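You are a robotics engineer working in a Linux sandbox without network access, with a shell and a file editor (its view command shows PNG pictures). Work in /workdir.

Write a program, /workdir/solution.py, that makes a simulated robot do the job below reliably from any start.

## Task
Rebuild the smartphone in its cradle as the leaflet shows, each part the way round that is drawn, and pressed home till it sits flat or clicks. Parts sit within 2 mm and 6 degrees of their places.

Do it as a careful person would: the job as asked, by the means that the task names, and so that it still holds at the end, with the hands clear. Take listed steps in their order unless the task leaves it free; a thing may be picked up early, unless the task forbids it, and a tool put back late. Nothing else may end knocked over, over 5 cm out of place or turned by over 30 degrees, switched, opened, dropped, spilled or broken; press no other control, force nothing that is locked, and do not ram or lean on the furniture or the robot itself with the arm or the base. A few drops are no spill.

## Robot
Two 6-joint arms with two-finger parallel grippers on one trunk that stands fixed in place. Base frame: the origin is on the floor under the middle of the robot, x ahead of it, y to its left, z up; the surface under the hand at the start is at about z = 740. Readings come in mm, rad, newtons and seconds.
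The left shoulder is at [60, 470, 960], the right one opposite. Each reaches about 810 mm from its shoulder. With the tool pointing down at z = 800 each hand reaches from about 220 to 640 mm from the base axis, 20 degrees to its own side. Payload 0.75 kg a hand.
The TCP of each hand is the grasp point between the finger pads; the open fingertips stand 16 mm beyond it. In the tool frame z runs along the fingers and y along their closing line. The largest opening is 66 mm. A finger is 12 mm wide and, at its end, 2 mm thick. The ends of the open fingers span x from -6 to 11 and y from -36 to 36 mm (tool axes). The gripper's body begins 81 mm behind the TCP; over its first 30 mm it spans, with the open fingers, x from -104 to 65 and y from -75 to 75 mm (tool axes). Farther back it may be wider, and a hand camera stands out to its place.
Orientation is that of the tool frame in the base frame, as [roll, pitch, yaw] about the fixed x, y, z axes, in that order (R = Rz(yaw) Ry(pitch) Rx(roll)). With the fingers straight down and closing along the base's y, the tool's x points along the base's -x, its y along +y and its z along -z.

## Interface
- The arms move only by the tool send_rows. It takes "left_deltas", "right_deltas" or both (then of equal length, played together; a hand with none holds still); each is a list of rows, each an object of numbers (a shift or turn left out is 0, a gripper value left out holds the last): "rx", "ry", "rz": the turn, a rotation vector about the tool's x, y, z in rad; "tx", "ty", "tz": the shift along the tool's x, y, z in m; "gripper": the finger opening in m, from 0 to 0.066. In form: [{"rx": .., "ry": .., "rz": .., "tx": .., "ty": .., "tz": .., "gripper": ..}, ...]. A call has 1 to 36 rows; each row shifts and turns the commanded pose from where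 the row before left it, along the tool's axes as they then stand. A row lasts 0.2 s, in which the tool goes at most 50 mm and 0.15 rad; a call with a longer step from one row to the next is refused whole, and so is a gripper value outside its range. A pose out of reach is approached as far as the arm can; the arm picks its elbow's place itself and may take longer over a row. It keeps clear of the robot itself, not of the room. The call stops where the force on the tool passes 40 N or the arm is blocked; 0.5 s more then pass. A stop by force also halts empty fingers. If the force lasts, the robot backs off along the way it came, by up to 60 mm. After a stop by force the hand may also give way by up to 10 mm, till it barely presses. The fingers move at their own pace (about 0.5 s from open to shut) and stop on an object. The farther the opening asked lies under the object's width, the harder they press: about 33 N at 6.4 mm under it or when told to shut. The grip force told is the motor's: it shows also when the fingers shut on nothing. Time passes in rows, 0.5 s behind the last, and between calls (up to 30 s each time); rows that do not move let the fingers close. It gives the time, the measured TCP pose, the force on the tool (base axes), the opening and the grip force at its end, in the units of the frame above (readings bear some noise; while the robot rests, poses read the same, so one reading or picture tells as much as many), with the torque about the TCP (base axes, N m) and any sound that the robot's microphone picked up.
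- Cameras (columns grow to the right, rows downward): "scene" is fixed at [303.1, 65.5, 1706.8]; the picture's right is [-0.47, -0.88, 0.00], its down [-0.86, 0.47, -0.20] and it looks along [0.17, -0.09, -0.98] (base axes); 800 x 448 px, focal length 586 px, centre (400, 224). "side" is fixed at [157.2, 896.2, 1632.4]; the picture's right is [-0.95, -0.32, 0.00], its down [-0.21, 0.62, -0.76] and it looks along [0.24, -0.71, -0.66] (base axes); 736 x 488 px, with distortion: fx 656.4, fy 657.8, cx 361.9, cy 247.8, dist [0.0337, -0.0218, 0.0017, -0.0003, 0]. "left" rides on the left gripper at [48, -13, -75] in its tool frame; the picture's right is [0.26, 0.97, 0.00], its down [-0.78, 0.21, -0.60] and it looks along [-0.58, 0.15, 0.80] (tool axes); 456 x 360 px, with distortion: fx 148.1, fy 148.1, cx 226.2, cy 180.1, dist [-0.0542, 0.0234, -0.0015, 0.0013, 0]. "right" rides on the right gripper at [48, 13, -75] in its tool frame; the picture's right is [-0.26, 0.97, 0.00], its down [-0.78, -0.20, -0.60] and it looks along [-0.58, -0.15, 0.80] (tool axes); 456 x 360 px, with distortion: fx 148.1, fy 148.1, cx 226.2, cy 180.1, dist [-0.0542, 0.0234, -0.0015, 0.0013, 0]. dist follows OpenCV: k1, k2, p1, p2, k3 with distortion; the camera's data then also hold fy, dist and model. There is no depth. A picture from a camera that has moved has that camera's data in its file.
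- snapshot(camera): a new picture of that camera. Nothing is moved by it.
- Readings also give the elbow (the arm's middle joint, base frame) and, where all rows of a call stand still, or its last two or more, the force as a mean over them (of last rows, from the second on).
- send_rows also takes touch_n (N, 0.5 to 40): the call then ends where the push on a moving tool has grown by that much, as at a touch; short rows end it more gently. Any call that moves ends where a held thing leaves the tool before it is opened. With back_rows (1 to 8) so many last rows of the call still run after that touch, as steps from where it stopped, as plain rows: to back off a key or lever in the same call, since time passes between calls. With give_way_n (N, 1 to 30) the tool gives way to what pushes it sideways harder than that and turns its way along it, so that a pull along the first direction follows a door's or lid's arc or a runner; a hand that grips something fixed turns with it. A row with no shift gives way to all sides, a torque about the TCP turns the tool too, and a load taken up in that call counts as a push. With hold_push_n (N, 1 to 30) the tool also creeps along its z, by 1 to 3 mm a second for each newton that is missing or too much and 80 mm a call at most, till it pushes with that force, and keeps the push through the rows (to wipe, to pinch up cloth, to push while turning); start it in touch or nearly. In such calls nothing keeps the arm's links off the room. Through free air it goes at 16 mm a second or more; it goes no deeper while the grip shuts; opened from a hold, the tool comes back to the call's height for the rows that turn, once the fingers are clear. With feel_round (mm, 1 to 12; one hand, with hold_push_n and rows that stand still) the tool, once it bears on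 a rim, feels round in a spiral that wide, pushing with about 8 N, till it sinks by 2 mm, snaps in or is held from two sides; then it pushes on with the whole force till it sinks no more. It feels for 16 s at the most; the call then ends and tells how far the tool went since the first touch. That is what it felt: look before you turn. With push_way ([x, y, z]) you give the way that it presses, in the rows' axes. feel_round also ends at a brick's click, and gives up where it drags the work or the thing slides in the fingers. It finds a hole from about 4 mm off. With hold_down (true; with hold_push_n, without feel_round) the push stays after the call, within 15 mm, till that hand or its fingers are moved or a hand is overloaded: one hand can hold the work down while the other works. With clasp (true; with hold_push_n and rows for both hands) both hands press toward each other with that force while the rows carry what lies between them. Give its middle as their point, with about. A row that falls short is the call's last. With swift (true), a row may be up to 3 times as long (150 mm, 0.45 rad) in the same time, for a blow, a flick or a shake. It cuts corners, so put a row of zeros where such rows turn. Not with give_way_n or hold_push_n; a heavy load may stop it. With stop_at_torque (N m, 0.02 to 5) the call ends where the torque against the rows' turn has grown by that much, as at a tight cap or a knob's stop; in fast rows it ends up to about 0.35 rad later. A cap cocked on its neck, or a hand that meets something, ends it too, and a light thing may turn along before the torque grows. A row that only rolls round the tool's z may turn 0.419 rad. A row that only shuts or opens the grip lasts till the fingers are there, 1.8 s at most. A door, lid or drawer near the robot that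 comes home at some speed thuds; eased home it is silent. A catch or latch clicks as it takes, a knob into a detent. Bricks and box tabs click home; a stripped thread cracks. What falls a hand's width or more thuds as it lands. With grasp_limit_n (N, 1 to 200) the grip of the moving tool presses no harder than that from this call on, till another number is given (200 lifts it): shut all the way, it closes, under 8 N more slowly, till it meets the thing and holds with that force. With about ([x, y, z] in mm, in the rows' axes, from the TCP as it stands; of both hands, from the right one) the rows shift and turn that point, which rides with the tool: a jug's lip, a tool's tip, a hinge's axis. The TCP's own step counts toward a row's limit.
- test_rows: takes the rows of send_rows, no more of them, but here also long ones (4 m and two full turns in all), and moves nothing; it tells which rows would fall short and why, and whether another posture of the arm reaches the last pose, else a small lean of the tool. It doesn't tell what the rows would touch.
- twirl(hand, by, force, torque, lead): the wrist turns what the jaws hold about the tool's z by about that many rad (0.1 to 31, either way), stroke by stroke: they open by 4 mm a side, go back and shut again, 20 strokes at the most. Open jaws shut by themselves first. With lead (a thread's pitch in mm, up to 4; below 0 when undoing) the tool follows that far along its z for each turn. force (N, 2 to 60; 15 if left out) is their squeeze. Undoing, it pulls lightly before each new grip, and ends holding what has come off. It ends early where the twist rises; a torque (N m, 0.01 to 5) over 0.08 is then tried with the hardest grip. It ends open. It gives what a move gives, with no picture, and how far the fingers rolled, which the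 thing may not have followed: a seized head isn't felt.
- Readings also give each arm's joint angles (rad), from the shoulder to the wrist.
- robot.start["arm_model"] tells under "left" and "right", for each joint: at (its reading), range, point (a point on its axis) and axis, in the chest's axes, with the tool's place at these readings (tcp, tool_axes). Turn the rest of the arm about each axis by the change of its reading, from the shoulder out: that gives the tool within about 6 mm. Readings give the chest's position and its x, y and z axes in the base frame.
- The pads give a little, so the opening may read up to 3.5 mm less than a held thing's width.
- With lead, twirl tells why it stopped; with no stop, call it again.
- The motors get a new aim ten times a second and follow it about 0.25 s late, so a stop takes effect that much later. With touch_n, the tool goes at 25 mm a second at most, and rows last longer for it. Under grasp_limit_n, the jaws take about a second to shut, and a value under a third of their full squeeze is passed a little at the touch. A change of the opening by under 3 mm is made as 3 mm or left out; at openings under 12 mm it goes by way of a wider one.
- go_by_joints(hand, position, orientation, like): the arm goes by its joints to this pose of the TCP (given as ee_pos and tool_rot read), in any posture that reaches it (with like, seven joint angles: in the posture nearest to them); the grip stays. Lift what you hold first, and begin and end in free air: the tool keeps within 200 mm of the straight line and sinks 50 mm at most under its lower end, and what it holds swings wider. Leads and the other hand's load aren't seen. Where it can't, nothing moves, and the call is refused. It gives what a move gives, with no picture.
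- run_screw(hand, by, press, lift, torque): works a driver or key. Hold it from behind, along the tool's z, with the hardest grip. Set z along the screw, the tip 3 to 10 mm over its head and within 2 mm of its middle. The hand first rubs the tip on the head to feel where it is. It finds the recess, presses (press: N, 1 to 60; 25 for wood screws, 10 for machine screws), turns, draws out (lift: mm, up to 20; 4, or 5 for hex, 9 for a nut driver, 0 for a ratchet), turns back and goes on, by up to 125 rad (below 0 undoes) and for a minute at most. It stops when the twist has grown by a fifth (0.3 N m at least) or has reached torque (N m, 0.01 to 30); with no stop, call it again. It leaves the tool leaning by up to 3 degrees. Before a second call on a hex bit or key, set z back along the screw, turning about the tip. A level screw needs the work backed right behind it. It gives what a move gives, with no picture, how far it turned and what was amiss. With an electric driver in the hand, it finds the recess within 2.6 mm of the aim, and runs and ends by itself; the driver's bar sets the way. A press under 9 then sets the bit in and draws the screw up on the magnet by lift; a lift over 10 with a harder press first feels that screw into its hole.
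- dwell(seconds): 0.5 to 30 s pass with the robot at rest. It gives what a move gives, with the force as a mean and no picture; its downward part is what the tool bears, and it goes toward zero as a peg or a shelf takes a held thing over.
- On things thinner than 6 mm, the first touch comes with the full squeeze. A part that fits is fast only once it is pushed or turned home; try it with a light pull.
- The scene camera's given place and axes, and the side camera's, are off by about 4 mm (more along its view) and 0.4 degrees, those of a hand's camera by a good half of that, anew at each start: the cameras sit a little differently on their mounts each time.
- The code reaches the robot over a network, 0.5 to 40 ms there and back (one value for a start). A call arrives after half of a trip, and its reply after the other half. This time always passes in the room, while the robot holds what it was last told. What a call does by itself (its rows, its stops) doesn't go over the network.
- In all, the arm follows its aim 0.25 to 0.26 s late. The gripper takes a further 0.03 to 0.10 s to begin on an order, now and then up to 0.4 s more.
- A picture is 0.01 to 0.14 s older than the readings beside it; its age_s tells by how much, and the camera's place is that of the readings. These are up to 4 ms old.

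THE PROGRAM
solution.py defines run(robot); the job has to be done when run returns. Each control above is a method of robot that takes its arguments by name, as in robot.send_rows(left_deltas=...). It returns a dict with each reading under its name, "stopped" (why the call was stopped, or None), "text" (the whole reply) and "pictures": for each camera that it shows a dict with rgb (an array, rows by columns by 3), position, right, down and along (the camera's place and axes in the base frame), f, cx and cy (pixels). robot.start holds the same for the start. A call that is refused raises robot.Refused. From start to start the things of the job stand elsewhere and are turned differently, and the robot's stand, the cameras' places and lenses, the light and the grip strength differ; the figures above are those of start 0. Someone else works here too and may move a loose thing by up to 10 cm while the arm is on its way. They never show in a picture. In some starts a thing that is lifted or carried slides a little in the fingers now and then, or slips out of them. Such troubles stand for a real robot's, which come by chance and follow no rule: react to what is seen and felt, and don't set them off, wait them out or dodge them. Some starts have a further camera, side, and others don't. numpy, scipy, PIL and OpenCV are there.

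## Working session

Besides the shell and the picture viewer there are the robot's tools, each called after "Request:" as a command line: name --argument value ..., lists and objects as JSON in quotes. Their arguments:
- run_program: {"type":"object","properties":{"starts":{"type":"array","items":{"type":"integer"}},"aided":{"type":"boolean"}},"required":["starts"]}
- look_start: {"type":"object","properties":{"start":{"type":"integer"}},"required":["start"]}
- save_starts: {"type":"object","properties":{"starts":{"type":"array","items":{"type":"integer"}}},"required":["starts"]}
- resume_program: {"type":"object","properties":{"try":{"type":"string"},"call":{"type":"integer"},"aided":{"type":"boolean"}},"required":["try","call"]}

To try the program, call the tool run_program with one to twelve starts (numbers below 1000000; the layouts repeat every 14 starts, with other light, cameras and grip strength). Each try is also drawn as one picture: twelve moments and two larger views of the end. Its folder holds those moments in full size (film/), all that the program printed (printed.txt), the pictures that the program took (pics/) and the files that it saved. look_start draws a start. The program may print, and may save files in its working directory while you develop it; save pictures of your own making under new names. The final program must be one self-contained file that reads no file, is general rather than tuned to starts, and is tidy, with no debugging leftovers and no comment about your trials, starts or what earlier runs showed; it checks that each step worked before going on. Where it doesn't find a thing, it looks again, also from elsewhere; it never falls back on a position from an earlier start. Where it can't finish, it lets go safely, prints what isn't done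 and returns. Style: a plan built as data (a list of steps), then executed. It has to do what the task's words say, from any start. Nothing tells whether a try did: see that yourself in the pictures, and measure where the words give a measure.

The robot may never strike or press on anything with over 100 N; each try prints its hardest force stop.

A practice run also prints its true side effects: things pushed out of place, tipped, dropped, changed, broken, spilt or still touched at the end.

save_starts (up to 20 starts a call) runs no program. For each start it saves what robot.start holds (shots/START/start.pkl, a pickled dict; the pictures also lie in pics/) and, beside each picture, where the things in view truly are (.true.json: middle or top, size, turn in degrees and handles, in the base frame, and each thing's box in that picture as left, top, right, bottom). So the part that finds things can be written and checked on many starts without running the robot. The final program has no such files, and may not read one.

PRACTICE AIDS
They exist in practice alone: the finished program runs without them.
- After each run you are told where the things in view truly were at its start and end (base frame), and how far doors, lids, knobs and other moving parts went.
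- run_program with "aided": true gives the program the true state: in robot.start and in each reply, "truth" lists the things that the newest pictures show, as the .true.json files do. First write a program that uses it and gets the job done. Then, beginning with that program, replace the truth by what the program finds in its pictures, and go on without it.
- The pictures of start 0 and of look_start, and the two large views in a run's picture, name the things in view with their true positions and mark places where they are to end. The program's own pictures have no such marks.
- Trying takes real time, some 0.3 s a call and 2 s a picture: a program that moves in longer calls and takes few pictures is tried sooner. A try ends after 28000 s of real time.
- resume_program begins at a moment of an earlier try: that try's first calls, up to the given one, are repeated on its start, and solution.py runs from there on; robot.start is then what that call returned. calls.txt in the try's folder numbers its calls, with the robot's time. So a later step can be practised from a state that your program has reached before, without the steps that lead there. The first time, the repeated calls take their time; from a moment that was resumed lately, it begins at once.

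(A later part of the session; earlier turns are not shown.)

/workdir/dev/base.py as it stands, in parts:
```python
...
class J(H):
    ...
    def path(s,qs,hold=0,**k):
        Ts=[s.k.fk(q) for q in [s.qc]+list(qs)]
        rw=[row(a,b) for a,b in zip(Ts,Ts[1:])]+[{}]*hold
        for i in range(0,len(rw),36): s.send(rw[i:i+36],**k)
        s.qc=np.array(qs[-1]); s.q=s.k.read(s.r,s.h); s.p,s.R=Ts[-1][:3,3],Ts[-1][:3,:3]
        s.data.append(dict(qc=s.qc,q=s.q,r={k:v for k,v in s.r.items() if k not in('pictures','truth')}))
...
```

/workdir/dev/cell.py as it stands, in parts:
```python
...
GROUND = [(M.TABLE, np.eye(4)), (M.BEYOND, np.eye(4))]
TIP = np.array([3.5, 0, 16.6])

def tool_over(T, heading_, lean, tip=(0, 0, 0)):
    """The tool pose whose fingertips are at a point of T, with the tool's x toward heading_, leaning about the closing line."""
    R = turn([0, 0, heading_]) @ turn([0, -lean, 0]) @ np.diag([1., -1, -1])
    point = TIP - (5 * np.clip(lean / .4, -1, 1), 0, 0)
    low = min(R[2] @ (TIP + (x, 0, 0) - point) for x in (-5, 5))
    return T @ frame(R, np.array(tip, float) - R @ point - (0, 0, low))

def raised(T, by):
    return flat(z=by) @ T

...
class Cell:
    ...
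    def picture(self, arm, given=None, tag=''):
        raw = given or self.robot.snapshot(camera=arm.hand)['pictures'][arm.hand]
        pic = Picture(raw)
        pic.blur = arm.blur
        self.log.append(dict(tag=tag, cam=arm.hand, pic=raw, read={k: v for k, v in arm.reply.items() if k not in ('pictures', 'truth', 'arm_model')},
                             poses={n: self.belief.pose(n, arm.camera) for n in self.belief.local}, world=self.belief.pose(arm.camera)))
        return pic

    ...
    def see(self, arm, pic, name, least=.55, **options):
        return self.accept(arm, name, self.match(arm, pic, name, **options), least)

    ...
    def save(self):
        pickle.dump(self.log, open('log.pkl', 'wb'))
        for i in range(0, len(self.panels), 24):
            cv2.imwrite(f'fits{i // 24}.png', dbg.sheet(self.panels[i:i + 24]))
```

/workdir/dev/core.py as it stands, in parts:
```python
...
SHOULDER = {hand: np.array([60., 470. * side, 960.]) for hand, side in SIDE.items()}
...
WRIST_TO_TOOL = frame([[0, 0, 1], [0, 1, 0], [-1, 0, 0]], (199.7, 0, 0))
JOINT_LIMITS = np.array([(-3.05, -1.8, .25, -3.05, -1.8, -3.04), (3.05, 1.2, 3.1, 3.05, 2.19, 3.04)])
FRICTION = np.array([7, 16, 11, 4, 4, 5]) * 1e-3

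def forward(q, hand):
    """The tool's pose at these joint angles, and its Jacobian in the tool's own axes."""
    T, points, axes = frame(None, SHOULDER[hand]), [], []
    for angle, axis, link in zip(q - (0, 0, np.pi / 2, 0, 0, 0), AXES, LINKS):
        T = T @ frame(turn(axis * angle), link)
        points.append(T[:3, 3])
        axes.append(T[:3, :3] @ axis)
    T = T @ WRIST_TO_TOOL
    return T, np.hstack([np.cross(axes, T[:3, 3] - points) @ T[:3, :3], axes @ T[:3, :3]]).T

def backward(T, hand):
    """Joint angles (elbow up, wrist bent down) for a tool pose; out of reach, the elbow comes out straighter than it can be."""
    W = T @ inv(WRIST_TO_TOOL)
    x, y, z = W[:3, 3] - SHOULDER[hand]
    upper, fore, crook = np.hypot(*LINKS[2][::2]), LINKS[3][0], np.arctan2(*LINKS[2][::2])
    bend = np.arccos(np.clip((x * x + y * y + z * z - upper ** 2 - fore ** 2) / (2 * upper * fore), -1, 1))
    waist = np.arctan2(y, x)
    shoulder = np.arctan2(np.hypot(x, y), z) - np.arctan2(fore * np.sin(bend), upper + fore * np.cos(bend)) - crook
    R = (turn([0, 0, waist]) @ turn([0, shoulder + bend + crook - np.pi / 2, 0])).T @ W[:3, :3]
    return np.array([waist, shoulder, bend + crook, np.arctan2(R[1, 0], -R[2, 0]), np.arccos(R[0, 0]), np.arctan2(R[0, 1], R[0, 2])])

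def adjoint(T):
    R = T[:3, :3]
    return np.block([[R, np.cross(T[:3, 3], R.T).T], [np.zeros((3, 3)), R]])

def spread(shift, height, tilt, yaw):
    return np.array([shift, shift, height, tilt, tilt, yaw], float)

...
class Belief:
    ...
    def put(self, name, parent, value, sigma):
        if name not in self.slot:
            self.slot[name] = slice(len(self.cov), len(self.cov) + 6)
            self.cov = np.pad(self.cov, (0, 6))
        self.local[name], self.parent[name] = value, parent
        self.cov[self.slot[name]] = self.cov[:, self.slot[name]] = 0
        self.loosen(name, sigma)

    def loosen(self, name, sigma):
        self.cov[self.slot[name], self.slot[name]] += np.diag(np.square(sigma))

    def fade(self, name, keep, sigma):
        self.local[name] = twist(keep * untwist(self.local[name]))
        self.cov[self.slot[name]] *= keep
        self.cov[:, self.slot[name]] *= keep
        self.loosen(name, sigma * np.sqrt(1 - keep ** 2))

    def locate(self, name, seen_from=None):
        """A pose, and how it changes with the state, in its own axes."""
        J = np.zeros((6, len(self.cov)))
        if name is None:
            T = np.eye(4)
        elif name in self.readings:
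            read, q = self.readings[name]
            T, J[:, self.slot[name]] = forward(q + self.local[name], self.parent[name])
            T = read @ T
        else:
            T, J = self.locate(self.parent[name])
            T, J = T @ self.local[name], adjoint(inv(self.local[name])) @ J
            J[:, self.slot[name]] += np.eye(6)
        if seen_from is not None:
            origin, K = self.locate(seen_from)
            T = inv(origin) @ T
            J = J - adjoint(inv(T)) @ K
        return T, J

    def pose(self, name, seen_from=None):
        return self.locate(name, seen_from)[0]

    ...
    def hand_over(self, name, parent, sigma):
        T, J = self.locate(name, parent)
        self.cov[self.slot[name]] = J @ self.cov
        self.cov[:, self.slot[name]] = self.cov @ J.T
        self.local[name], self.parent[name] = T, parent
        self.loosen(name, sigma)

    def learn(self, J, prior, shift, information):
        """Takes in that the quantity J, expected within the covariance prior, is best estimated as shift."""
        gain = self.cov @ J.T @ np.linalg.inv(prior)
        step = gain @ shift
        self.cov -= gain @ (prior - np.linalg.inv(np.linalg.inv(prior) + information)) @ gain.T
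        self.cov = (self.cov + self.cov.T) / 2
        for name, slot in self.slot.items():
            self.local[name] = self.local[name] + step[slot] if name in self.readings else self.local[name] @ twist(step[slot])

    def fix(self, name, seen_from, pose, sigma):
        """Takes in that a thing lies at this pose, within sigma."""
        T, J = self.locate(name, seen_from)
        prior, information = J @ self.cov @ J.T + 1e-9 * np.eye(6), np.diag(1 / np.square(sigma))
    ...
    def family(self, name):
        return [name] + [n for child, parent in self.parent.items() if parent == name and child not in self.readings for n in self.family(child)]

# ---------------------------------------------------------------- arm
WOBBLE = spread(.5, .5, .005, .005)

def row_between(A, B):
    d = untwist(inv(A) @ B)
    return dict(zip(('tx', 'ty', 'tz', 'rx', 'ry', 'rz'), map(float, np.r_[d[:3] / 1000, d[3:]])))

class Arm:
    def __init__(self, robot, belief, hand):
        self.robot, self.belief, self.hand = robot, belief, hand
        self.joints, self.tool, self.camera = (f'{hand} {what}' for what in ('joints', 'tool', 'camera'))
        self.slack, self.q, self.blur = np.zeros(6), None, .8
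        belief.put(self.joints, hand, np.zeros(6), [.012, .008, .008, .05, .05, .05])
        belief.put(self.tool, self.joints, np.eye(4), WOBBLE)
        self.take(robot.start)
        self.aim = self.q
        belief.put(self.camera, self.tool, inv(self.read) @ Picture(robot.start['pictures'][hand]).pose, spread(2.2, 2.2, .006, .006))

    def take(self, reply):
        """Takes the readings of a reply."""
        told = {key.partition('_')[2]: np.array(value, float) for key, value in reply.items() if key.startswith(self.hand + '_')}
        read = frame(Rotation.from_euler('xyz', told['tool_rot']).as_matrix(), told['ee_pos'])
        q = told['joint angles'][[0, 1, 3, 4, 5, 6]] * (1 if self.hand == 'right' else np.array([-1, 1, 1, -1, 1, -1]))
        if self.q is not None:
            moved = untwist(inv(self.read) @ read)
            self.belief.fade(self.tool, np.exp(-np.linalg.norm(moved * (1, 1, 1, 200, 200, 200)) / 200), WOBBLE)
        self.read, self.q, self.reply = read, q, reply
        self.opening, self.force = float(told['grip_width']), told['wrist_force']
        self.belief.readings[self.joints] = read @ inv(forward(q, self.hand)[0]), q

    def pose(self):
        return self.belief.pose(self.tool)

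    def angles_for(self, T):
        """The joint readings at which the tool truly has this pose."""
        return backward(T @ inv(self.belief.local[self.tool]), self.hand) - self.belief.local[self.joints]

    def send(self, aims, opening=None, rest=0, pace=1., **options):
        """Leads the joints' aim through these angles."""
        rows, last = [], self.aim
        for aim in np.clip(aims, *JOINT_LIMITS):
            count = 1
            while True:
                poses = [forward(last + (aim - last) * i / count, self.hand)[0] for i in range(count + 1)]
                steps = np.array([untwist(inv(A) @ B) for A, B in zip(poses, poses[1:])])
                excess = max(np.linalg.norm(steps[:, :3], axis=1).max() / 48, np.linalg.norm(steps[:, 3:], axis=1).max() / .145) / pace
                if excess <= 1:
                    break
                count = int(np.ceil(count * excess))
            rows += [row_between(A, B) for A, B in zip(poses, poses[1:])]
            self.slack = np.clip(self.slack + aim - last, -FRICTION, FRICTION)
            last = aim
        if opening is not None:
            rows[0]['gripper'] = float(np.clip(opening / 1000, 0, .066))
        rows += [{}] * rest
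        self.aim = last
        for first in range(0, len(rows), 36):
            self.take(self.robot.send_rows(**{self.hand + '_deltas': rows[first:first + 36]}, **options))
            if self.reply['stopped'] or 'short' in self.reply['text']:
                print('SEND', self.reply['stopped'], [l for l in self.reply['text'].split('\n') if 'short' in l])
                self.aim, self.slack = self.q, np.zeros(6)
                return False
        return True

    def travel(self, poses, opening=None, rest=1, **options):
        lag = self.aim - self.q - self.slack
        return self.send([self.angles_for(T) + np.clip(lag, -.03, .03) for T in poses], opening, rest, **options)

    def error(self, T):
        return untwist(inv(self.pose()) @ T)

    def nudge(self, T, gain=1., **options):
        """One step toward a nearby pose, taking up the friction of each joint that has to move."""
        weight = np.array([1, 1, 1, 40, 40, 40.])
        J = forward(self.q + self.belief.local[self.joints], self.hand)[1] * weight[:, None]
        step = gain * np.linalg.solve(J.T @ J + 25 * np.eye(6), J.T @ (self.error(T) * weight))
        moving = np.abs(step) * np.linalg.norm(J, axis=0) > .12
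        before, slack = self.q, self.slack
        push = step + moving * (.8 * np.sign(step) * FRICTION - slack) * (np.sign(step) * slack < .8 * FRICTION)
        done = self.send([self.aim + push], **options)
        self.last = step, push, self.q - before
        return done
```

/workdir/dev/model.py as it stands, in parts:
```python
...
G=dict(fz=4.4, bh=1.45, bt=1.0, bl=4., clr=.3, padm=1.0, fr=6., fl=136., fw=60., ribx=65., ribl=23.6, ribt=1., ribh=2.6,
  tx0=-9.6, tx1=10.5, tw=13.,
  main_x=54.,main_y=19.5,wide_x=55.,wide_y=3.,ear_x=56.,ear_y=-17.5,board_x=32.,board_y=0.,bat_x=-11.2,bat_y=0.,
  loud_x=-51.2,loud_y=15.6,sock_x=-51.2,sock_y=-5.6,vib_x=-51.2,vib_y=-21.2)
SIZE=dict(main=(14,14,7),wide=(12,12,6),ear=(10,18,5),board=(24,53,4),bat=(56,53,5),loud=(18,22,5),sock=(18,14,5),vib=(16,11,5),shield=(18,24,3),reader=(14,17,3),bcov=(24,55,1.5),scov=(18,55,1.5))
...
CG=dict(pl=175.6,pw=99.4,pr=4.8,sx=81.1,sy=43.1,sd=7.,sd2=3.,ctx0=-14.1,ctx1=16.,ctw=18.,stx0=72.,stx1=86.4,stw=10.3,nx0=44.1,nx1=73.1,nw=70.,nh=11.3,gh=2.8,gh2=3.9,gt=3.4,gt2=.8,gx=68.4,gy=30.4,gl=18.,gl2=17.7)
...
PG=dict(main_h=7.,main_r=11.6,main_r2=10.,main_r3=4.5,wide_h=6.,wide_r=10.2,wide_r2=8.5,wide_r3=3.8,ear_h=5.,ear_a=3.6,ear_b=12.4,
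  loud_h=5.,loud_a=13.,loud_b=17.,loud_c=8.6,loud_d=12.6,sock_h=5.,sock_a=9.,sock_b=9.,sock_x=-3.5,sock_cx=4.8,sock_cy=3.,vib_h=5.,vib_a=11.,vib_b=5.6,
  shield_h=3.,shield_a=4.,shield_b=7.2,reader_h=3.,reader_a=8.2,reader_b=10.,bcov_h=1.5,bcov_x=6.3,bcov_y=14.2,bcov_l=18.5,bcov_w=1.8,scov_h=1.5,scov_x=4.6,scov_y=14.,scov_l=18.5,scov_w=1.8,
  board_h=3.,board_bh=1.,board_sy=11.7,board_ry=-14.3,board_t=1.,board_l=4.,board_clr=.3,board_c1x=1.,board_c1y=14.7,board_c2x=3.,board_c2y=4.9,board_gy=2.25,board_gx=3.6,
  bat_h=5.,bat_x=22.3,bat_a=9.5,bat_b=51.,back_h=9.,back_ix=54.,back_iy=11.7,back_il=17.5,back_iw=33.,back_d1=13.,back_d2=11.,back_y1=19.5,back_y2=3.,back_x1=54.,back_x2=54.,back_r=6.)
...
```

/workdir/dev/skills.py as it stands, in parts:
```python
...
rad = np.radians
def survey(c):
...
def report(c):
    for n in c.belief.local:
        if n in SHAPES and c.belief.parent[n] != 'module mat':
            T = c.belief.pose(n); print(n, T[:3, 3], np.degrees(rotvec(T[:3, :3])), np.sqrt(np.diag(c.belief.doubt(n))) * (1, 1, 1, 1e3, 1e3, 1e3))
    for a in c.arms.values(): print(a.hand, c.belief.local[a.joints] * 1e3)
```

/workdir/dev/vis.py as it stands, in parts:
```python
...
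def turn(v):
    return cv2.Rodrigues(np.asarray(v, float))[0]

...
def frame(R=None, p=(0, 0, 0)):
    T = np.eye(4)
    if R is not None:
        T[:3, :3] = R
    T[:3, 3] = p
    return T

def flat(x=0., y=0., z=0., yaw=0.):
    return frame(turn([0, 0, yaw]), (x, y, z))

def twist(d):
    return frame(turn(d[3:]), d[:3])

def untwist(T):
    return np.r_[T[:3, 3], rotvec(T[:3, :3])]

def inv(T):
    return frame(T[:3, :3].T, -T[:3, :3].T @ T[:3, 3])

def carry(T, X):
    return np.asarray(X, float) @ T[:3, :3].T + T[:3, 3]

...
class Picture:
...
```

View /workdir/tmp/a.png

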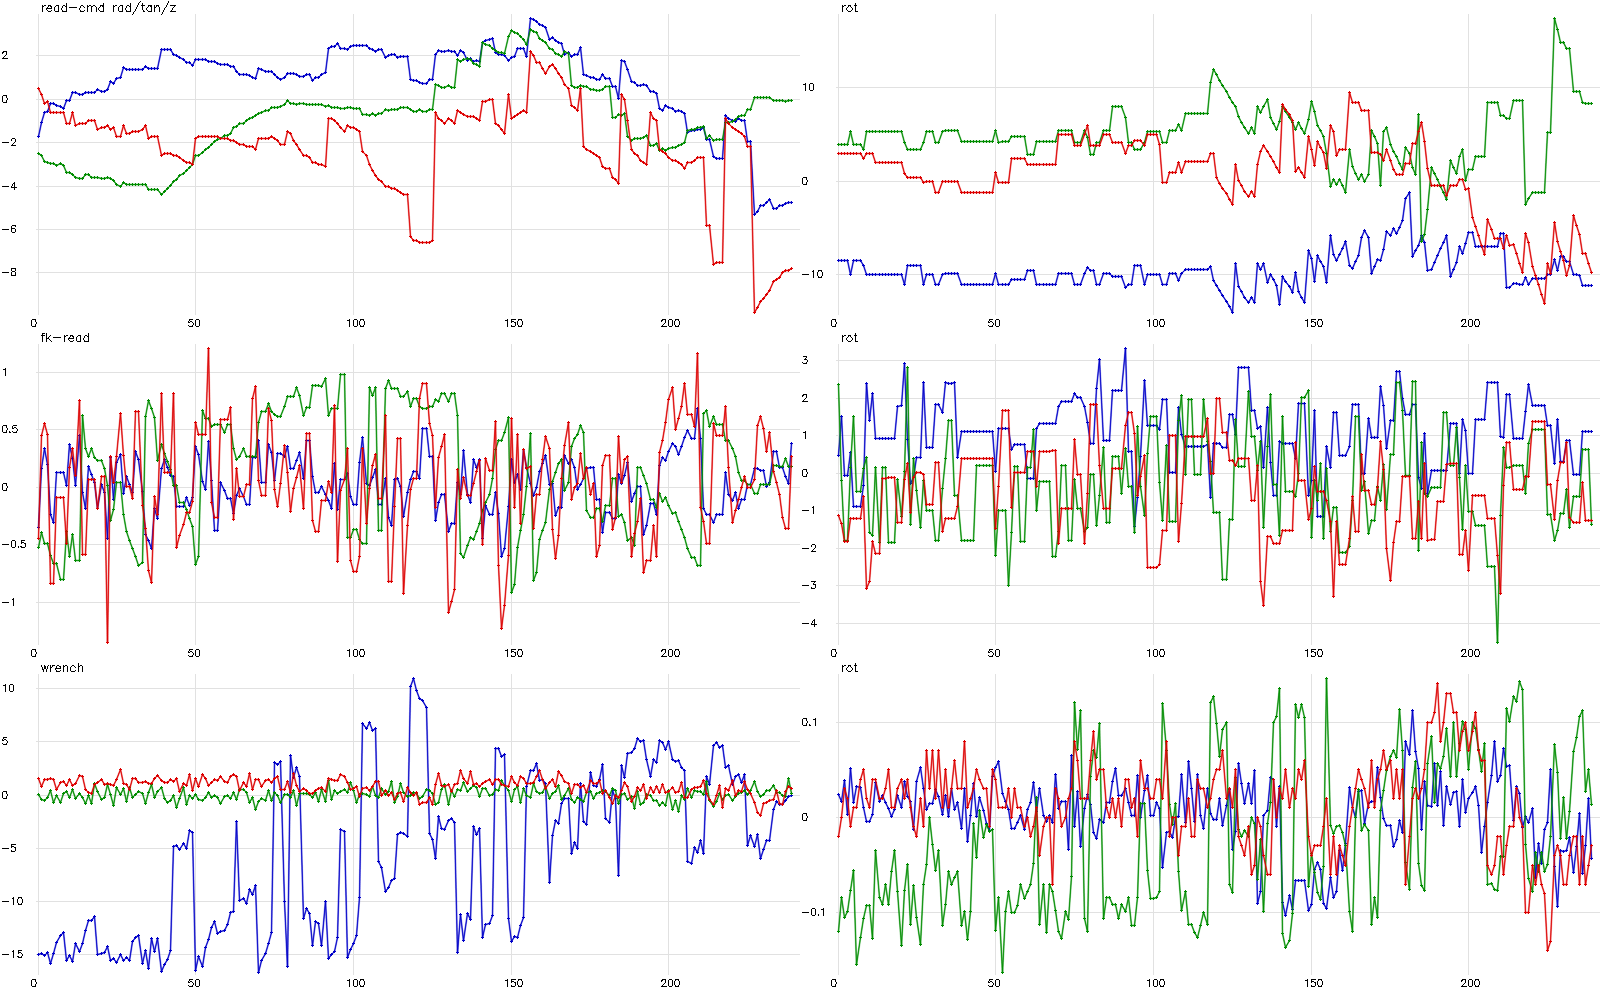

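```bash
cd /workdir; cat > solution.py <<'EOF'
import sys; sys.path.insert(0,'/workdir/dev')
from skills import *
def run(robot):
    c=Cell(robot); L=c.arms['left']; b=c.belief
    def rows(qs):
        Ts=[forward(q,'left')[0] for q in [L.aim]+qs]; L.aim=qs[-1]
        L.take(robot.send_rows(left_deltas=[row_between(A,B) for A,B in zip(Ts,Ts[1:])]+[{}]))
    for p,lean in (((580,45,790),30),((520,45,790),30),((500,200,790),30)):
        T=tool_over(flat(*p),0,rad(lean))
        L.travel([raised(T,25),T])
        print('q',L.q)
        for name,a,n in (('A',(22,60,-70,15,35,15),1),('A2',(22,60,-70,15,35,15),2),('B',(22,50,-40,12,20,12),1),('C',(0,50,-50,0,25,0),1)):
            a=np.array(a)*1e-3; E=[]
            for i in range(10):
                T=tool_over(flat(*p),0,rad(lean),(.37*i,-.23*i,0))
                J=forward(L.q,'left')[1]
                aim=L.aim+np.linalg.solve(J,L.error(T))
                rows([aim-a]+[aim-a*(1-(k+1)/n) for k in range(n)])
                e=L.error(T); R=turn([0,0,L.q[0]]).T@L.pose()[:3,:3]; E.append(np.r_[R@e[:3],R@e[3:]*1e3])
            E=np.array(E); print(name,'first',E[0],'rms',np.sqrt(np.mean(E[2:]**2,0))); print(E[1:,:3].T)
EOF
```

```text
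(no output)
```

Request:
run_program --starts '[14]' --aided true

```text
start 14: the program ran to its end; ended at 150 s after 123 calls; force stops 0; side effects: none; picture: runs/011_start14/film.png
truly, at the start (base frame, mm): screen frame middle [553.0, 212.0, 756.0], turned -92.0 degrees; earpiece middle [559.0, -226.0, 755.0], turned -86.0 degrees; loudspeaker middle [496.0, -106.0, 756.0], turned -86.0 degrees; vibration unit middle [504.0, -230.0, 756.0], turned -86.0 degrees; main board middle [416.0, 217.0, 755.0], turned -92.0 degrees; flat battery pack middle [420.0, 307.0, 756.0], turned -92.0 degrees; main camera middle [551.0, -102.0, 756.0], turned -86.0 degrees; wide camera middle [555.0, -164.0, 756.0], turned -86.0 degrees; charging socket block middle [500.0, -168.0, 756.0], turned -86.0 degrees; chip shield middle [443.0, -137.0, 754.0], turned -86.0 degrees; card reader middle [447.0, -207.0, 754.0], turned -86.0 degrees; board cover middle [385.0, -131.0, 754.0], turned -86.0 degrees; speaker cover middle [391.0, -220.0, 754.0], turned -86.0 degrees; back cover middle [399.0, 62.0, 744.0], turned 5.0 degrees; module mat middle [470.0, -170.0, 746.0], turned -86.0 degrees; wide plug middle [355.0, -458.0, 744.0], turned -90.0 degrees
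truly, at the end (base frame, mm): screen frame middle [553.0, 212.0, 756.0], turned -92.0 degrees; earpiece middle [559.0, -226.0, 755.0], turned -86.0 degrees; loudspeaker middle [496.0, -106.0, 756.0], turned -86.0 degrees; vibration unit middle [504.0, -230.0, 756.0], turned -86.0 degrees; main board middle [416.0, 217.0, 755.0], turned -92.0 degrees; flat battery pack middle [420.0, 307.0, 756.0], turned -92.0 degrees; main camera middle [551.0, -102.0, 756.0], turned -86.0 degrees; wide camera middle [555.0, -164.0, 756.0], turned -86.0 degrees; charging socket block middle [500.0, -168.0, 756.0], turned -86.0 degrees; chip shield middle [443.0, -137.0, 754.0], turned -86.0 degrees; card reader middle [447.0, -207.0, 754.0], turned -86.0 degrees; board cover middle [385.0, -131.0, 754.0], turned -86.0 degrees; speaker cover middle [391.0, -220.0, 754.0], turned -86.0 degrees; back cover middle [399.0, 62.0, 744.0], turned 5.0 degrees; wide parts mat middle [503.0, 259.0, 746.0], turned -92.0 degrees; module mat middle [470.0, -170.0, 746.0], turned -86.0 degrees
.09 -0.36]
 [ 2.14 -1.31 -1.23 -0.96  1.91 -1.03  2.96 -2.53  0.53]
 [-1.87 -1.37  3.93 -2.37  2.03 -2.07 -0.77 -0.97  0.83]]
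C first [  0.93  -0.77   5.13  -4.27 -12.34   2.24] rms [1.11 0.68 2.21 2.17 4.76 2.64]
[[ 0.71 -1.69 -0.23  1.91 -1.06  0.58 -1.05  0.36 -0.84]
 [-0.03 -0.25  1.07  0.07 -0.44 -0.96 -0.95 -0.26 -0.68]
 [ 0.33 -4.07  0.43  1.23 -4.47  0.83  0.13  0.13 -0.47]]
q [-0.89  0.91  1.04  0.52  0.9   2.  ]
A first [ 0.02  1.28 -6.67  3.31 12.5  -0.17] rms [0.64 1.24 0.73 2.2  2.59 4.75]
[[-0.01 -0.07 -0.65 -0.3   0.78  0.3  -0.43  0.67  1.17]
 [ 0.1   2.18 -0.61 -1.48  1.49 -1.01  0.09  1.21 -0.42]
 [ 2.23 -0.87 -0.27 -0.77  0.63  0.13 -0.57  0.83 -1.17]]
A2 first [-0.4   1.24  2.03 -4.64 -8.08  1.71] rms [0.93 0.7  0.9  2.99 3.29 1.5 ]
[[ 0.09 -0.07 -1.33 -0.72  1.66 -1.07  0.24  0.46 -0.72]
 [-1.03 -0.8  -0.18  0.05 -0.28 -0.    1.21  1.12 -0.66]
 [-2.27  0.93  2.03  0.03 -0.77 -0.27  0.43 -0.67  0.53]]
B first [ 1.81  1.09  1.53 -1.86 -4.75 -0.79] rms [1.23 1.09 1.46 3.24 2.44 2.28]
[[-1.32  0.77  0.2  -0.91  1.33  0.82 -1.23 -2.14  1.45]
 [-1.94  0.84  0.88 -0.18 -2.22  1.17  1.01 -0.74 -0.4 ]
 [-2.67 -1.77  2.73  0.13 -0.47  0.13  1.43 -0.07  2.03]]
C first [-0.4  -3.58 -2.37 -6.13  1.09 -1.8 ] rms [0.44 1.2  0.78 1.36 1.84 2.53]
[[ 1.29  0.4  -0.52 -0.44  0.03  0.16 -0.66 -0.41 -0.54]
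 [-2.56 -1.33  0.96  0.85  0.43  1.32  1.7   1.32  1.27]
 [-0.87 -0.37  0.53  0.23 -1.57  0.93 -0.27  0.93  0.33]]
q [-0.67  0.54  1.75  0.69  0.51  1.9 ]
A first [ 5.94  1.72  3.13  6.46 -5.84  9.79] rms [0.77 0.8  0.63 2.45 2.78 2.3 ]
[[ 0.48  0.66 -1.   -0.06  0.19 -1.04  0.48 -0.24  1.4 ]
 [-0.16 -1.08 -0.02 -0.59  0.48  0.99  0.5   1.17 -0.89]
 [ 0.33 -0.77  0.73 -0.27  0.63 -0.07 -0.37  0.93 -0.77]]
A2 first [-1.16 -0.16 -0.47 -0.7  -1.33  8.2 ] rms [0.48 0.97 0.73 3.7  4.06 3.42]
[[ 0.44 -0.16 -0.09  0.14 -0.69  0.61  0.02 -0.91  0.35]
 [-0.59  1.21 -0.83  1.38 -1.13 -0.25  0.91 -1.17 -0.07]
 [ 1.33  0.33 -1.07 -0.87  0.33 -0.47  0.33 -1.07  0.83]]
B first [-0.98  0.88 -0.17  1.1  -6.31  2.21] rms [1.   1.23 0.53 3.61 2.1  3.44]
[[ 0.06  0.12 -0.15  1.4   0.17 -1.47  0.9  -0.71  1.6 ]
 [-1.4  -1.52  2.09 -1.46  1.76  0.25 -0.18  0.02  0.3 ]
 [ 1.23 -0.27  0.03 -0.37  0.53 -0.67  0.83  0.23  0.73]]
C first [-1.26 -0.51  0.03  2.89  4.13  2.8 ] rms [0.88 0.94 0.5  2.81 2.67 4.54]
[[ 0.06 -1.08  0.38  1.19  0.85 -0.82  1.04 -0.48  0.87]
 [-2.04 -1.46 -0.45 -1.51 -0.66  1.04  0.44  0.21  0.87]
 [-0.37 -1.07 -0.47  0.53  0.13 -0.37  0.03  0.13 -0.37]]
```

```bash
cd /workdir; cat runs/011_start14/printed.txt
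```

```text
q [-0.81  1.15  0.59  0.41  1.06  2.2 ]
A first [ 0.77  0.51  1.83 -3.78 -1.87  2.7 ] rms [1.03 1.24 1.48 2.96 3.12 4.52]
[[ 0.87  0.76  1.44 -0.55 -1.49  1.4   0.06 -0.7  -0.91]
 [-2.44  0.99  2.23 -2.01  0.54  0.75  0.76 -0.77 -0.46]
 [-1.07 -0.97  0.23  1.03 -1.27  2.63 -1.77 -1.57  1.13]]
A2 first [2.31 1.66 1.03 1.16 3.21 4.8 ] rms [0.55 0.56 0.84 3.97 2.41 1.05]
[[-0.76 -0.14 -0.43  0.92  0.14 -0.5   0.51 -0.85  0.34]
 [-1.11 -0.23  0.29 -0.37  0.21  0.66 -1.07  0.36  0.68]
 [-1.67  0.43  1.13  0.63 -1.77  0.33 -0.67 -0.17  0.03]]
B first [ 0.72 -0.7   3.23  0.63 -7.38 -2.78] rms [1.09 1.74 2.05 3.85 3.28 3.79]
[[-0.53 -1.47  2.28 -1.19  0.11  0.51  0.51  0.09 -0.36]
 [ 2.14 -1.31 -1.23 -0.96  1.91 -1.03  2.96 -2.53  0.53]
 [-1.87 -1.37  3.93 -2.37  2.03 -2.07 -0.77 -0.97  0.83]]
C first [  0.93  -0.77   5.13  -4.27 -12.34   2.24] rms [1.11 0.68 2.21 2.17 4.76 2.64]
[[ 0.71 -1.69 -0.23  1.91 -1.06  0.58 -1.05  0.36 -0.84]
 [-0.03 -0.25  1.07  0.07 -0.44 -0.96 -0.95 -0.26 -0.68]
 [ 0.33 -4.07  0.43  1.23 -4.47  0.83  0.13  0.13 -0.47]]
q [-0.89  0.91  1.04  0.52  0.9   2.  ]
A first [ 0.02  1.28 -6.67  3.31 12.5  -0.17] rms [0.64 1.24 0.73 2.2  2.59 4.75]
[[-0.01 -0.07 -0.65 -0.3   0.78  0.3  -0.43  0.67  1.17]
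 [ 0.1   2.18 -0.61 -1.48  1.49 -1.01  0.09  1.21 -0.42]
 [ 2.23 -0.87 -0.27 -0.77  0.63  0.13 -0.57  0.83 -1.17]]
A2 first [-0.4   1.24  2.03 -4.64 -8.08  1.71] rms [0.93 0.7  0.9  2.99 3.29 1.5 ]
[[ 0.09 -0.07 -1.33 -0.72  1.66 -1.07  0.24  0.46 -0.72]
 [-1.03 -0.8  -0.18  0.05 -0.28 -0.    1.21  1.12 -0.66]
 [-2.27  0.93  2.03  0.03 -0.77 -0.27  0.43 -0.67  0.53]]
B first [ 1.81  1.09  1.53 -1.86 -4.75 -0.79] rms [1.23 1.09 1.46 3.24 2.44 2.28]
[[-1.32  0.77  0.2  -0.91  1.33  0.82 -1.23 -2.14  1.45]
 [-1.94  0.84  0.88 -0.18 -2.22  1.17  1.01 -0.74 -0.4 ]
 [-2.67 -1.77  2.73  0.13 -0.47  0.13  1.43 -0.07  2.03]]
C first [-0.4  -3.58 -2.37 -6.13  1.09 -1.8 ] rms [0.44 1.2  0.78 1.36 1.84 2.53]
[[ 1.29  0.4  -0.52 -0.44  0.03  0.16 -0.66 -0.41 -0.54]
 [-2.56 -1.33  0.96  0.85  0.43  1.32  1.7   1.32  1.27]
 [-0.87 -0.37  0.53  0.23 -1.57  0.93 -0.27  0.93  0.33]]
q [-0.67  0.54  1.75  0.69  0.51  1.9 ]
A first [ 5.94  1.72  3.13  6.46 -5.84  9.79] rms [0.77 0.8  0.63 2.45 2.78 2.3 ]
[[ 0.48  0.66 -1.   -0.06  0.19 -1.04  0.48 -0.24  1.4 ]
 [-0.16 -1.08 -0.02 -0.59  0.48  0.99  0.5   1.17 -0.89]
 [ 0.33 -0.77  0.73 -0.27  0.63 -0.07 -0.37  0.93 -0.77]]
A2 first [-1.16 -0.16 -0.47 -0.7  -1.33  8.2 ] rms [0.48 0.97 0.73 3.7  4.06 3.42]
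[[ 0.44 -0.16 -0.09  0.14 -0.69  0.61  0.02 -0.91  0.35]
 [-0.59  1.21 -0.83  1.38 -1.13 -0.25  0.91 -1.17 -0.07]
 [ 1.33  0.33 -1.07 -0.87  0.33 -0.47  0.33 -1.07  0.83]]
B first [-0.98  0.88 -0.17  1.1  -6.31  2.21] rms [1.   1.23 0.53 3.61 2.1  3.44]
[[ 0.06  0.12 -0.15  1.4   0.17 -1.47  0.9  -0.71  1.6 ]
 [-1.4  -1.52  2.09 -1.46  1.76  0.25 -0.18  0.02  0.3 ]
 [ 1.23 -0.27  0.03 -0.37  0.53 -0.67  0.83  0.23  0.73]]
C first [-1.26 -0.51  0.03  2.89  4.13  2.8 ] rms [0.88 0.94 0.5  2.81 2.67 4.54]
[[ 0.06 -1.08  0.38  1.19  0.85 -0.82  1.04 -0.48  0.87]
 [-2.04 -1.46 -0.45 -1.51 -0.66  1.04  0.44  0.21  0.87]
 [-0.37 -1.07 -0.47  0.53  0.13 -0.37  0.03  0.13 -0.37]]
```

```bash
cd /workdir; python3 - <<'EOF'
s=open('dev/core.py').read()
i=s.index('class Arm:')
s=s[:i]+'''class Arm:
    def __init__(self, robot, belief, hand):
        self.robot, self.belief, self.hand = robot, belief, hand
        self.base, self.joints, self.tool, self.camera = (f'{hand} {what}' for what in ('base', 'joints', 'tool', 'camera'))
        self.sag, self.q, self.blur = np.zeros(6), None, .7
        belief.put(self.base, None, frame(None, SHOULDER[hand]), spread(5, .5, .0005, .001))
        belief.put(self.joints, self.base, np.zeros(6), [.012, .008, .008, .05, .05, .05])
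        belief.put(self.tool, self.joints, np.eye(4), WOBBLE)
        self.take(robot.start)
        self.aim = self.q
        belief.put(self.camera, self.tool, inv(self.read) @ Picture(robot.start['pictures'][hand]).pose, spread(2.2, 2.2, .006, .006))

    def take(self, reply):
        """Takes the readings of a reply."""
        told = {key.partition('_')[2]: np.array(value, float) for key, value in reply.items() if key.startswith(self.hand + '_')}
        read = frame(Rotation.from_euler('xyz', told['tool_rot']).as_matrix(), told['ee_pos'])
        q = told['joint angles'][[0, 1, 3, 4, 5, 6]] * (1 if self.hand == 'right' else np.array([-1, 1, 1, -1, 1, -1]))
        if self.q is not None:
            moved = untwist(inv(self.read) @ read)
            self.belief.fade(self.tool, np.exp(-np.linalg.norm(moved * (1, 1, 1, 200, 200, 200)) / 200), WOBBLE)
        self.read, self.q, self.reply = read, q, {k: v for k, v in reply.items() if k not in ('pictures', 'truth', 'arm_model')}
        self.opening, self.force = float(told['grip_width']), told['wrist_force']
        self.belief.readings[self.joints] = frame(None, -SHOULDER[self.hand]) @ read @ inv(forward(q)[0]), q

    def pose(self):
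        return self.belief.pose(self.tool)

    def angles_for(self, T):
        """The joint readings at which the tool truly has this pose."""
        return backward(inv(self.belief.local[self.base]) @ T @ inv(self.belief.local[self.tool])) - self.belief.local[self.joints]

    def send(self, aims, opening=None, rest=1, pace=1., **options):
        """Leads the joints' aim through these angles."""
        rows, last = [], self.aim
        for aim in np.clip(aims, *JOINT_LIMITS):
            count = 1
            while True:
                poses = [forward(last + (aim - last) * i / count)[0] for i in range(count + 1)]
                steps = np.array([untwist(inv(A) @ B) for A, B in zip(poses, poses[1:])])
                excess = max(np.linalg.norm(steps[:, :3], axis=1).max() / 48, np.linalg.norm(steps[:, 3:], axis=1).max() / .145) / pace
                if excess <= 1:
                    break
                count = int(np.ceil(count * excess))
            rows += [row_between(A, B) for A, B in zip(poses, poses[1:])]
            last = aim
        if opening is not None:
            rows[0]['gripper'] = float(np.clip(opening / 1000, 0, .066))
        rows += [{}] * rest
        self.aim = last
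        for first in range(0, len(rows), 36):
            self.take(self.robot.send_rows(**{self.hand + '_deltas': rows[first:first + 36]}, **options))
            news = [l for l in self.reply['text'].split('\\n') if not l.startswith(('left_', 'right_', 'time_s', 'chest'))]
            if news and news != ['']: print('    NEWS', self.reply['time_s'], news)
            if self.reply['stopped'] or 'out of reach' in self.reply['text']:
                self.aim = self.q
                return False
        return True

    def through(self, angles):
        """The aims that lead the joints through these angles against their weight and friction."""
        return [q + self.sag + FRICTION * np.clip((q - before) / .004, -1, 1) for before, q in zip([self.q] + angles, angles)]

    def travel(self, poses, **options):
        return self.send(self.through([self.angles_for(T) for T in poses]), **options)

    def grip(self, opening, **options):
        return self.send([self.aim], opening, **options)

    def error(self, T):
        return untwist(inv(self.pose()) @ T)

    def miss(self, T):
        """How far the fingertips are from where they are at T, in the base frame."""
        return carry(T, TIP) - carry(self.pose(), TIP)

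    def run_in(self, T, rise=8., via=(), learn=.7, **options):
        """Comes down onto a pose with every joint turning its set way, so that friction holds each one back alike each time."""
        goal = self.angles_for(T)
        tool, J = forward(goal)
        J = tool[:3, :3] @ (adjoint(frame(None, -TIP)) @ J)[:3]
        wrist = np.array([.016 * np.sign(goal[3]), .016, .012])
        above = goal - np.r_[np.linalg.solve(J[:, :3], (0, 0, -rise) - J[:, 3:] @ wrist), wrist]
        aims = self.through([self.angles_for(V) for V in via] + [above, above + .3 * (goal - above), above + .65 * (goal - above), goal])
        done = self.send(aims, **options)
        if done and learn:
            self.sag = self.sag + learn * np.linalg.solve(forward(self.q + self.belief.local[self.joints])[1], self.error(T))
        return done
'''
s=s.replace('def forward(q, hand):','def forward(q):').replace('frame(None, SHOULDER[hand]), [], []','np.eye(4), [], []').replace('def backward(T, hand):','def backward(T):').replace('W[:3, 3] - SHOULDER[hand]','W[:3, 3]')
s=s.replace('''            T, J[:, self.slot[name]] = forward(q + self.local[name], self.parent[name])
            T = read @ T
        else:
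            T, J = self.locate(self.parent[name])
            T, J = T @ self.local[name], adjoint(inv(self.local[name])) @ J
            J[:, self.slot[name]] += np.eye(6)
''','''            local, own = forward(q + self.local[name])
            local = read @ local
        else:
            local, own = self.local[name], np.eye(6)
        if name is not None:
            T, J = self.locate(self.parent[name])
            T, J = T @ local, adjoint(inv(local)) @ J
            J[:, self.slot[name]] += own
''')
s=s.replace('''        for name, slot in self.slot.items():
            self.local[name] = self.local[name] + step[slot] if name in self.readings else self.local[name] @ twist(step[slot])
''','''        for name, slot in self.slot.items():
            if name in self.readings:
                self.local[name] = self.local[name] + step[slot]
            else:
                self.local[name] = self.local[name] @ twist(step[slot])
''')
s=s.replace("if parent == name and child not in self.readings for","if parent == name for")
s=s.replace("WOBBLE = spread","TIP = np.array([3.5, 0, 16.6])\nWOBBLE = spread")
s=s.replace("(3.05, 1.2, 3.1,","(3.05, 1.215, 3.1,")
open('dev/core.py','w').write(s)
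s=open('dev/cell.py').read()
s=s.replace("TIP = np.array([3.5, 0, 16.6])\n","")
s=s.replace("read={k: v for k, v in arm.reply.items() if k not in ('pictures', 'truth', 'arm_model')}","read=arm.reply")
s+='''
    def checkpoint(self, tag):
        arms = {h: {k: v for k, v in vars(a).items() if k not in ('robot', 'belief')} for h, a in self.arms.items()}
        t = self.robot.dwell(seconds=.5)['time_s']
        pickle.dump((self.belief, arms, getattr(self, 'extra', None)), open(f'ck_{tag}.pkl', 'wb'))
        print('CHECKPOINT', tag, t)

    @classmethod
    def restore(cls, robot, path):
        c = cls.__new__(cls)
        c.robot, c.log, c.panels, c.verbose, c.arms = robot, [], [], True, {}
        c.belief, arms, c.extra = pickle.load(open(path, 'rb'))
        for h, d in arms.items():
            a = c.arms[h] = Arm.__new__(Arm)
            vars(a).update(d, robot=robot, belief=c.belief)
        return c
'''
open('dev/cell.py','w').write(s)
EOF
cat >> dev/skills.py <<'EOF'

def dims(name):
    return {'frame': (136, 60, 4.4), 'back': (136, 60, 9)}.get(name) or (*SIZE[name][:2], PG[name + '_h'])

def seat_of(name):
    """The thing that takes the part, and the part's pose on it."""
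    if name == 'frame': return 'cradle', flat(0, 0, CG['nh'])
    if name == 'back': return 'frame', flat(0, 0, 4.4)
    if name in ('shield', 'reader'): return 'board', flat(0, PG['board_sy' if name == 'shield' else 'board_ry'], PG['board_h'])
    if name == 'scov': return 'frame', flat(-51.2, 0, 4.4 + 5)
    if name == 'bcov': return 'frame', flat(32, 0, 4.4 + 6)
    return 'frame', flat(G[name + '_x'], G[name + '_y'], G['fz'])

def show(arm, T, tag):
    e = arm.error(T); R = arm.pose()[:3, :3]
    print(f'   {tag} t={arm.reply["time_s"]} miss', arm.miss(T), R @ e[3:] * 1e3, 'F', arm.force, 'w', arm.opening, 'sag', (arm.sag * 1e3).round())

def settle(arm, target, tol, ztol=1., tries=6, **options):
    for i in range(tries):
        T = target()
        arm.run_in(T, learn=1. if i == 0 else .6, **options)
        options.pop('via', None)
        show(arm, T, 'run')
        m = arm.miss(T)
        if np.hypot(*m[:2]) < tol and abs(m[2]) < ztol:
            return True
    return False

def pick(c, arm, name, heading_, lean, tip=(0, 0, 1.2)):
    b = c.belief
    L, W, H = dims(name)
    width = W if abs(np.cos(heading_)) > .7 else L
    grip = tool_over(np.eye(4), heading_, lean, tip)
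    at = lambda dz: (lambda: raised(b.pose(name) @ grip, dz))
    here = arm.pose()
    arm.run_in(at(30)(), via=[raised(here, max(0, 830 - here[2, 3])), at(70)()], opening=min(66, width + 24), learn=1.)
    pic = c.picture(arm, tag='pick ' + name)
    if b.parent[name]: c.see(arm, pic, b.parent[name])
    c.see(arm, pic, name)
    settle(arm, at(H + 4), 1.5, 1.5)
    pic = c.picture(arm, tag='pick2 ' + name)
    c.see(arm, pic, name)
    settle(arm, at(0), .9, .6, rise=H + 3)
    arm.grip(0, rest=3)
    show(arm, at(0)(), 'shut'); print('   grasp force', arm.reply[arm.hand + '_grasp_force'])
    b.hand_over(name, arm.tool, spread(.7, .5, .03, .02))
    T = arm.pose()
    arm.travel([raised(T, 10), raised(T, 40)], pace=.5)
    c.see(arm, c.picture(arm, tag='held ' + name), name)
    print('   held', untwist(b.local[name] @ grip) , untwist(grip @ b.local[name]) * (1, 1, 1, 1e3, 1e3, 1e3), arm.opening)

def offset(c, name):
    host, seat = seat_of(name)
    return untwist(inv(seat) @ c.belief.pose(name, host)) * (1, 1, 1, 1e3, 1e3, 1e3)

def target(c, arm, name, shift=(0, 0, 0), tilt=(0, 0, 0)):
    host, seat = seat_of(name)
    return lambda: c.belief.pose(host) @ seat @ frame(turn(tilt), shift) @ inv(c.belief.local[name])

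def check(c, arm, name, tag=''):
    host, seat = seat_of(name)
    pic = c.picture(arm, tag=f'{tag} {name}')
    c.belief.loosen(name, spread(.3, .3, .015, .01))
    c.see(arm, pic, 'cradle')
    if host != 'cradle': c.see(arm, pic, host)
    c.see(arm, pic, name)
    print('   OFFSET', tag, offset(c, name))

def bring(c, arm, name):
    here = arm.pose()
    arm.run_in(target(c, arm, name, (0, 0, 16))(), via=[raised(here, max(0, 820 - here[2, 3])), target(c, arm, name, (0, 0, 45))()], learn=1.)
    check(c, arm, name, 'above')
EOF
cat > solution.py <<'EOF'
import sys; sys.path.insert(0,'/workdir/dev')
from skills import *
def run(robot):
    c=Cell(robot); L,R=c.arms['left'],c.arms['right']; b=c.belief
    try:
        survey(c); del b.local['back'], b.parent['back'], b.slot['back']
        R.travel([tool_over(flat(400,-300,900),0,rad(20))])
        pick(c,L,'frame',0,rad(28),(-3,0,.8))
        bring(c,L,'frame')
        c.checkpoint('frame_above')
        settle(L,target(c,L,'frame',(0,0,6)),.8,1.)
        check(c,L,'frame','hover')
        T=target(c,L,'frame',(0,0,-1.5))(); L.run_in(T,learn=0); show(L,T,'down'); print(offset(c,'frame'))
        check(c,L,'frame','down')
        for d in (5,12,24):
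            L.travel([raised(T,-d)],rest=2); show(L,T,f'press {d}'); print(offset(c,'frame'))
        check(c,L,'frame','pressed')
        L.travel([raised(T,0)],rest=2); show(L,T,'eased')
        L.grip(66,rest=2); show(L,T,'open'); b.hand_over('frame','cradle',spread(.3,.3,.01,.01))
        L.travel([raised(T,10),raised(T,30)],pace=.5)
        check(c,L,'frame','left')
        L.travel([raised(T,80),tool_over(flat(420,250,900),0,rad(20))])
        pick(c,R,'sock',rad(90),rad(32),(0,0,1.5))
        bring(c,R,'sock')
        c.checkpoint('sock_above')
        report(c)
    finally: c.save()
EOF
```

```text
(no output)
```

Request:
run_program --starts '[14]' --aided true

```text
start 14: the program ran to its end; ended at 77 s after 51 calls; force stops 0; side effects: sp port is still touched; picture: runs/012_start14/film.png
truly, at the start (base frame, mm): screen frame middle [553.0, 212.0, 756.0], turned -92.0 degrees; earpiece middle [559.0, -226.0, 755.0], turned -86.0 degrees; loudspeaker middle [496.0, -106.0, 756.0], turned -86.0 degrees; vibration unit middle [504.0, -230.0, 756.0], turned -86.0 degrees; main board middle [416.0, 217.0, 755.0], turned -92.0 degrees; flat battery pack middle [420.0, 307.0, 756.0], turned -92.0 degrees; main camera middle [551.0, -102.0, 756.0], turned -86.0 degrees; wide camera middle [555.0, -164.0, 756.0], turned -86.0 degrees; charging socket block middle [500.0, -168.0, 756.0], turned -86.0 degrees; chip shield middle [443.0, -137.0, 754.0], turned -86.0 degrees; card reader middle [447.0, -207.0, 754.0], turned -86.0 degrees; board cover middle [385.0, -131.0, 754.0], turned -86.0 degrees; speaker cover middle [391.0, -220.0, 754.0], turned -86.0 degrees; back cover middle [399.0, 62.0, 744.0], turned 5.0 degrees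; module mat middle [470.0, -170.0, 746.0], turned -86.0 degrees; wide plug middle [355.0, -458.0, 744.0], turned -90.0 degrees
truly, at the end (base frame, mm): screen frame middle [537.0, 46.0, 763.0], turned -91.0 degrees; earpiece middle [559.0, -226.0, 755.0], turned -86.0 degrees; loudspeaker middle [496.0, -106.0, 756.0], turned -86.0 degrees; vibration unit middle [504.0, -230.0, 756.0], turned -86.0 degrees; main board middle [416.0, 217.0, 755.0], turned -92.0 degrees; flat battery pack middle [420.0, 307.0, 756.0], turned -92.0 degrees; main camera middle [551.0, -102.0, 756.0], turned -86.0 degrees; wide camera middle [555.0, -164.0, 756.0], turned -86.0 degrees; charging socket block middle [492.0, 49.0, 780.0], turned -90.0 degrees; chip shield middle [443.0, -137.0, 754.0], turned -86.0 degrees; card reader middle [447.0, -207.0, 754.0], turned -86.0 degrees; board cover middle [385.0, -131.0, 754.0], turned -86.0 degrees; speaker cover middle [391.0, -220.0, 754.0], turned -86.0 degrees; back cover middle [399.0, 62.0, 744.0], turned 5.0 degrees; wide parts mat middle [503.0, 259.0, 746.0], turned -92.0 degrees; module mat middle [470.0, -170.0, 746.0], turned -86.0 degrees
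]"]
   run t=65.5 miss [-0.49  0.2   1.37] [-1.11  2.31 -5.15] F [-7.1 -1.4  3.4] w 42.0 sag [ -1. -12.   6.  -6.  -6.   3.]
    NEWS 67.0 ["right joints allow a turn about the tool's z of: [1.571, -4.363]"]
   run t=67.0 miss [ 0.35  1.35 -1.31] [2.94 1.28 0.84] F [-7.5 -2.8  3.6] w 42.0 sag [-1. -9.  3. -3. -6.  2.]
    NEWS 68.5 ["right joints allow a turn about the tool's z of: [1.571, -4.363]"]
   run t=68.5 miss [ 0.63 -1.01 -0.33] [-0.87 -1.36  4.27] F [-7.1 -2.6  2.7] w 42.0 sag [-2. -7.  1. -5. -4. -1.]
    NEWS 70.0 ["right joints allow a turn about the tool's z of: [1.571, -4.363]"]
   run t=70.0 miss [-0.03 -0.88 -0.11] [ 0.94  1.17 -2.13] F [-8.2 -1.8  2.1] w 42.0 sag [-3. -8.  3. -3. -4. -2.]
    NEWS 71.5 ["right joints allow a turn about the tool's z of: [1.571, -4.363]"]
   shut t=71.5 miss [-0.9  -1.3  -1.01] [-2.63 -1.7  -2.55] F [-7.  -2.   2.1] w 16.8 sag [-3. -8.  3. -3. -4. -2.]
   grasp force 28.1
    NEWS 72.9 ["right joints allow a turn about the tool's z of: [1.571, -4.363]"]
  see r sock       like 0.90 shift [ 0.83 -0.12 -0.04] [ -1.16   3.38 -15.24] chi 1.3 sd [ 0.21  0.17  0.55 29.5  29.48 13.79] blur 0.55
   held [-1.65 -0.25  0.16 -0.01 -0.    0.02] [ -0.15  -1.38  -1.04  -3.85   1.77 -17.76] 16.8
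    NEWS 75.7 ["right joints allow a turn about the tool's z of: [0.873, -5.061]"]
  see r cradle     like 0.78 shift [-5.07 -9.02  1.99] [14.56 -3.15 -5.59] chi 3.7 sd [0.06 0.04 0.09 1.57 1.15 0.69] blur 0.55
  see r frame      like 0.84 shift [ 0.04 -0.09  0.18] [-7.01  1.71 -1.  ] chi 1.6 sd [0.06 0.04 0.11 3.08 1.93 0.83] blur 0.57
  see r sock       like 0.74 shift [ 0.08 -0.03 -0.11] [-1.63 -3.5  -5.38] chi 0.4 sd [ 0.24  0.24  0.61 32.79 32.64 15.58] blur 0.59
   OFFSET above [  6.38   8.81  11.   -18.22  -2.5    3.26]
CHECKPOINT sock_above 77.1
cradle [550.53  42.99 746.05] [ 0.01  0.   -0.25] [2.51 2.71 0.1  0.49 0.49 6.67]
wide mat [513.   257.54 745.93] [-0.01 -0.02 -2.49] [2.6  2.64 0.18 0.97 0.97 6.59]
board [426.12 216.28 752.91] [-0.01 -0.02 -2.49] [ 2.61  2.61  0.25  4.12  4.11 11.97]
bat [430.03 306.2  752.9 ] [-0.01 -0.02 -2.49] [ 2.71  2.61  0.26  4.12  4.11 11.97]
frame [546.95  44.08 759.53] [-0.89  1.09 -0.89] [2.51 2.69 0.18 3.32 2.17 6.71]
module mat [ 478.94 -170.89  745.85] [0.   0.03 3.47] [2.65 2.45 0.19 0.97 0.97 7.8 ]
sock [502.49  48.23 775.73] [-1.93  0.96 -0.69] [ 2.52  2.6   0.63 32.82 32.65 16.9 ]
left [  4.62   2.6   -3.46  -0.76 -50.87 -23.19]
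right [ -0.61   2.88  -0.98 -40.11  -5.17  51.57]
```

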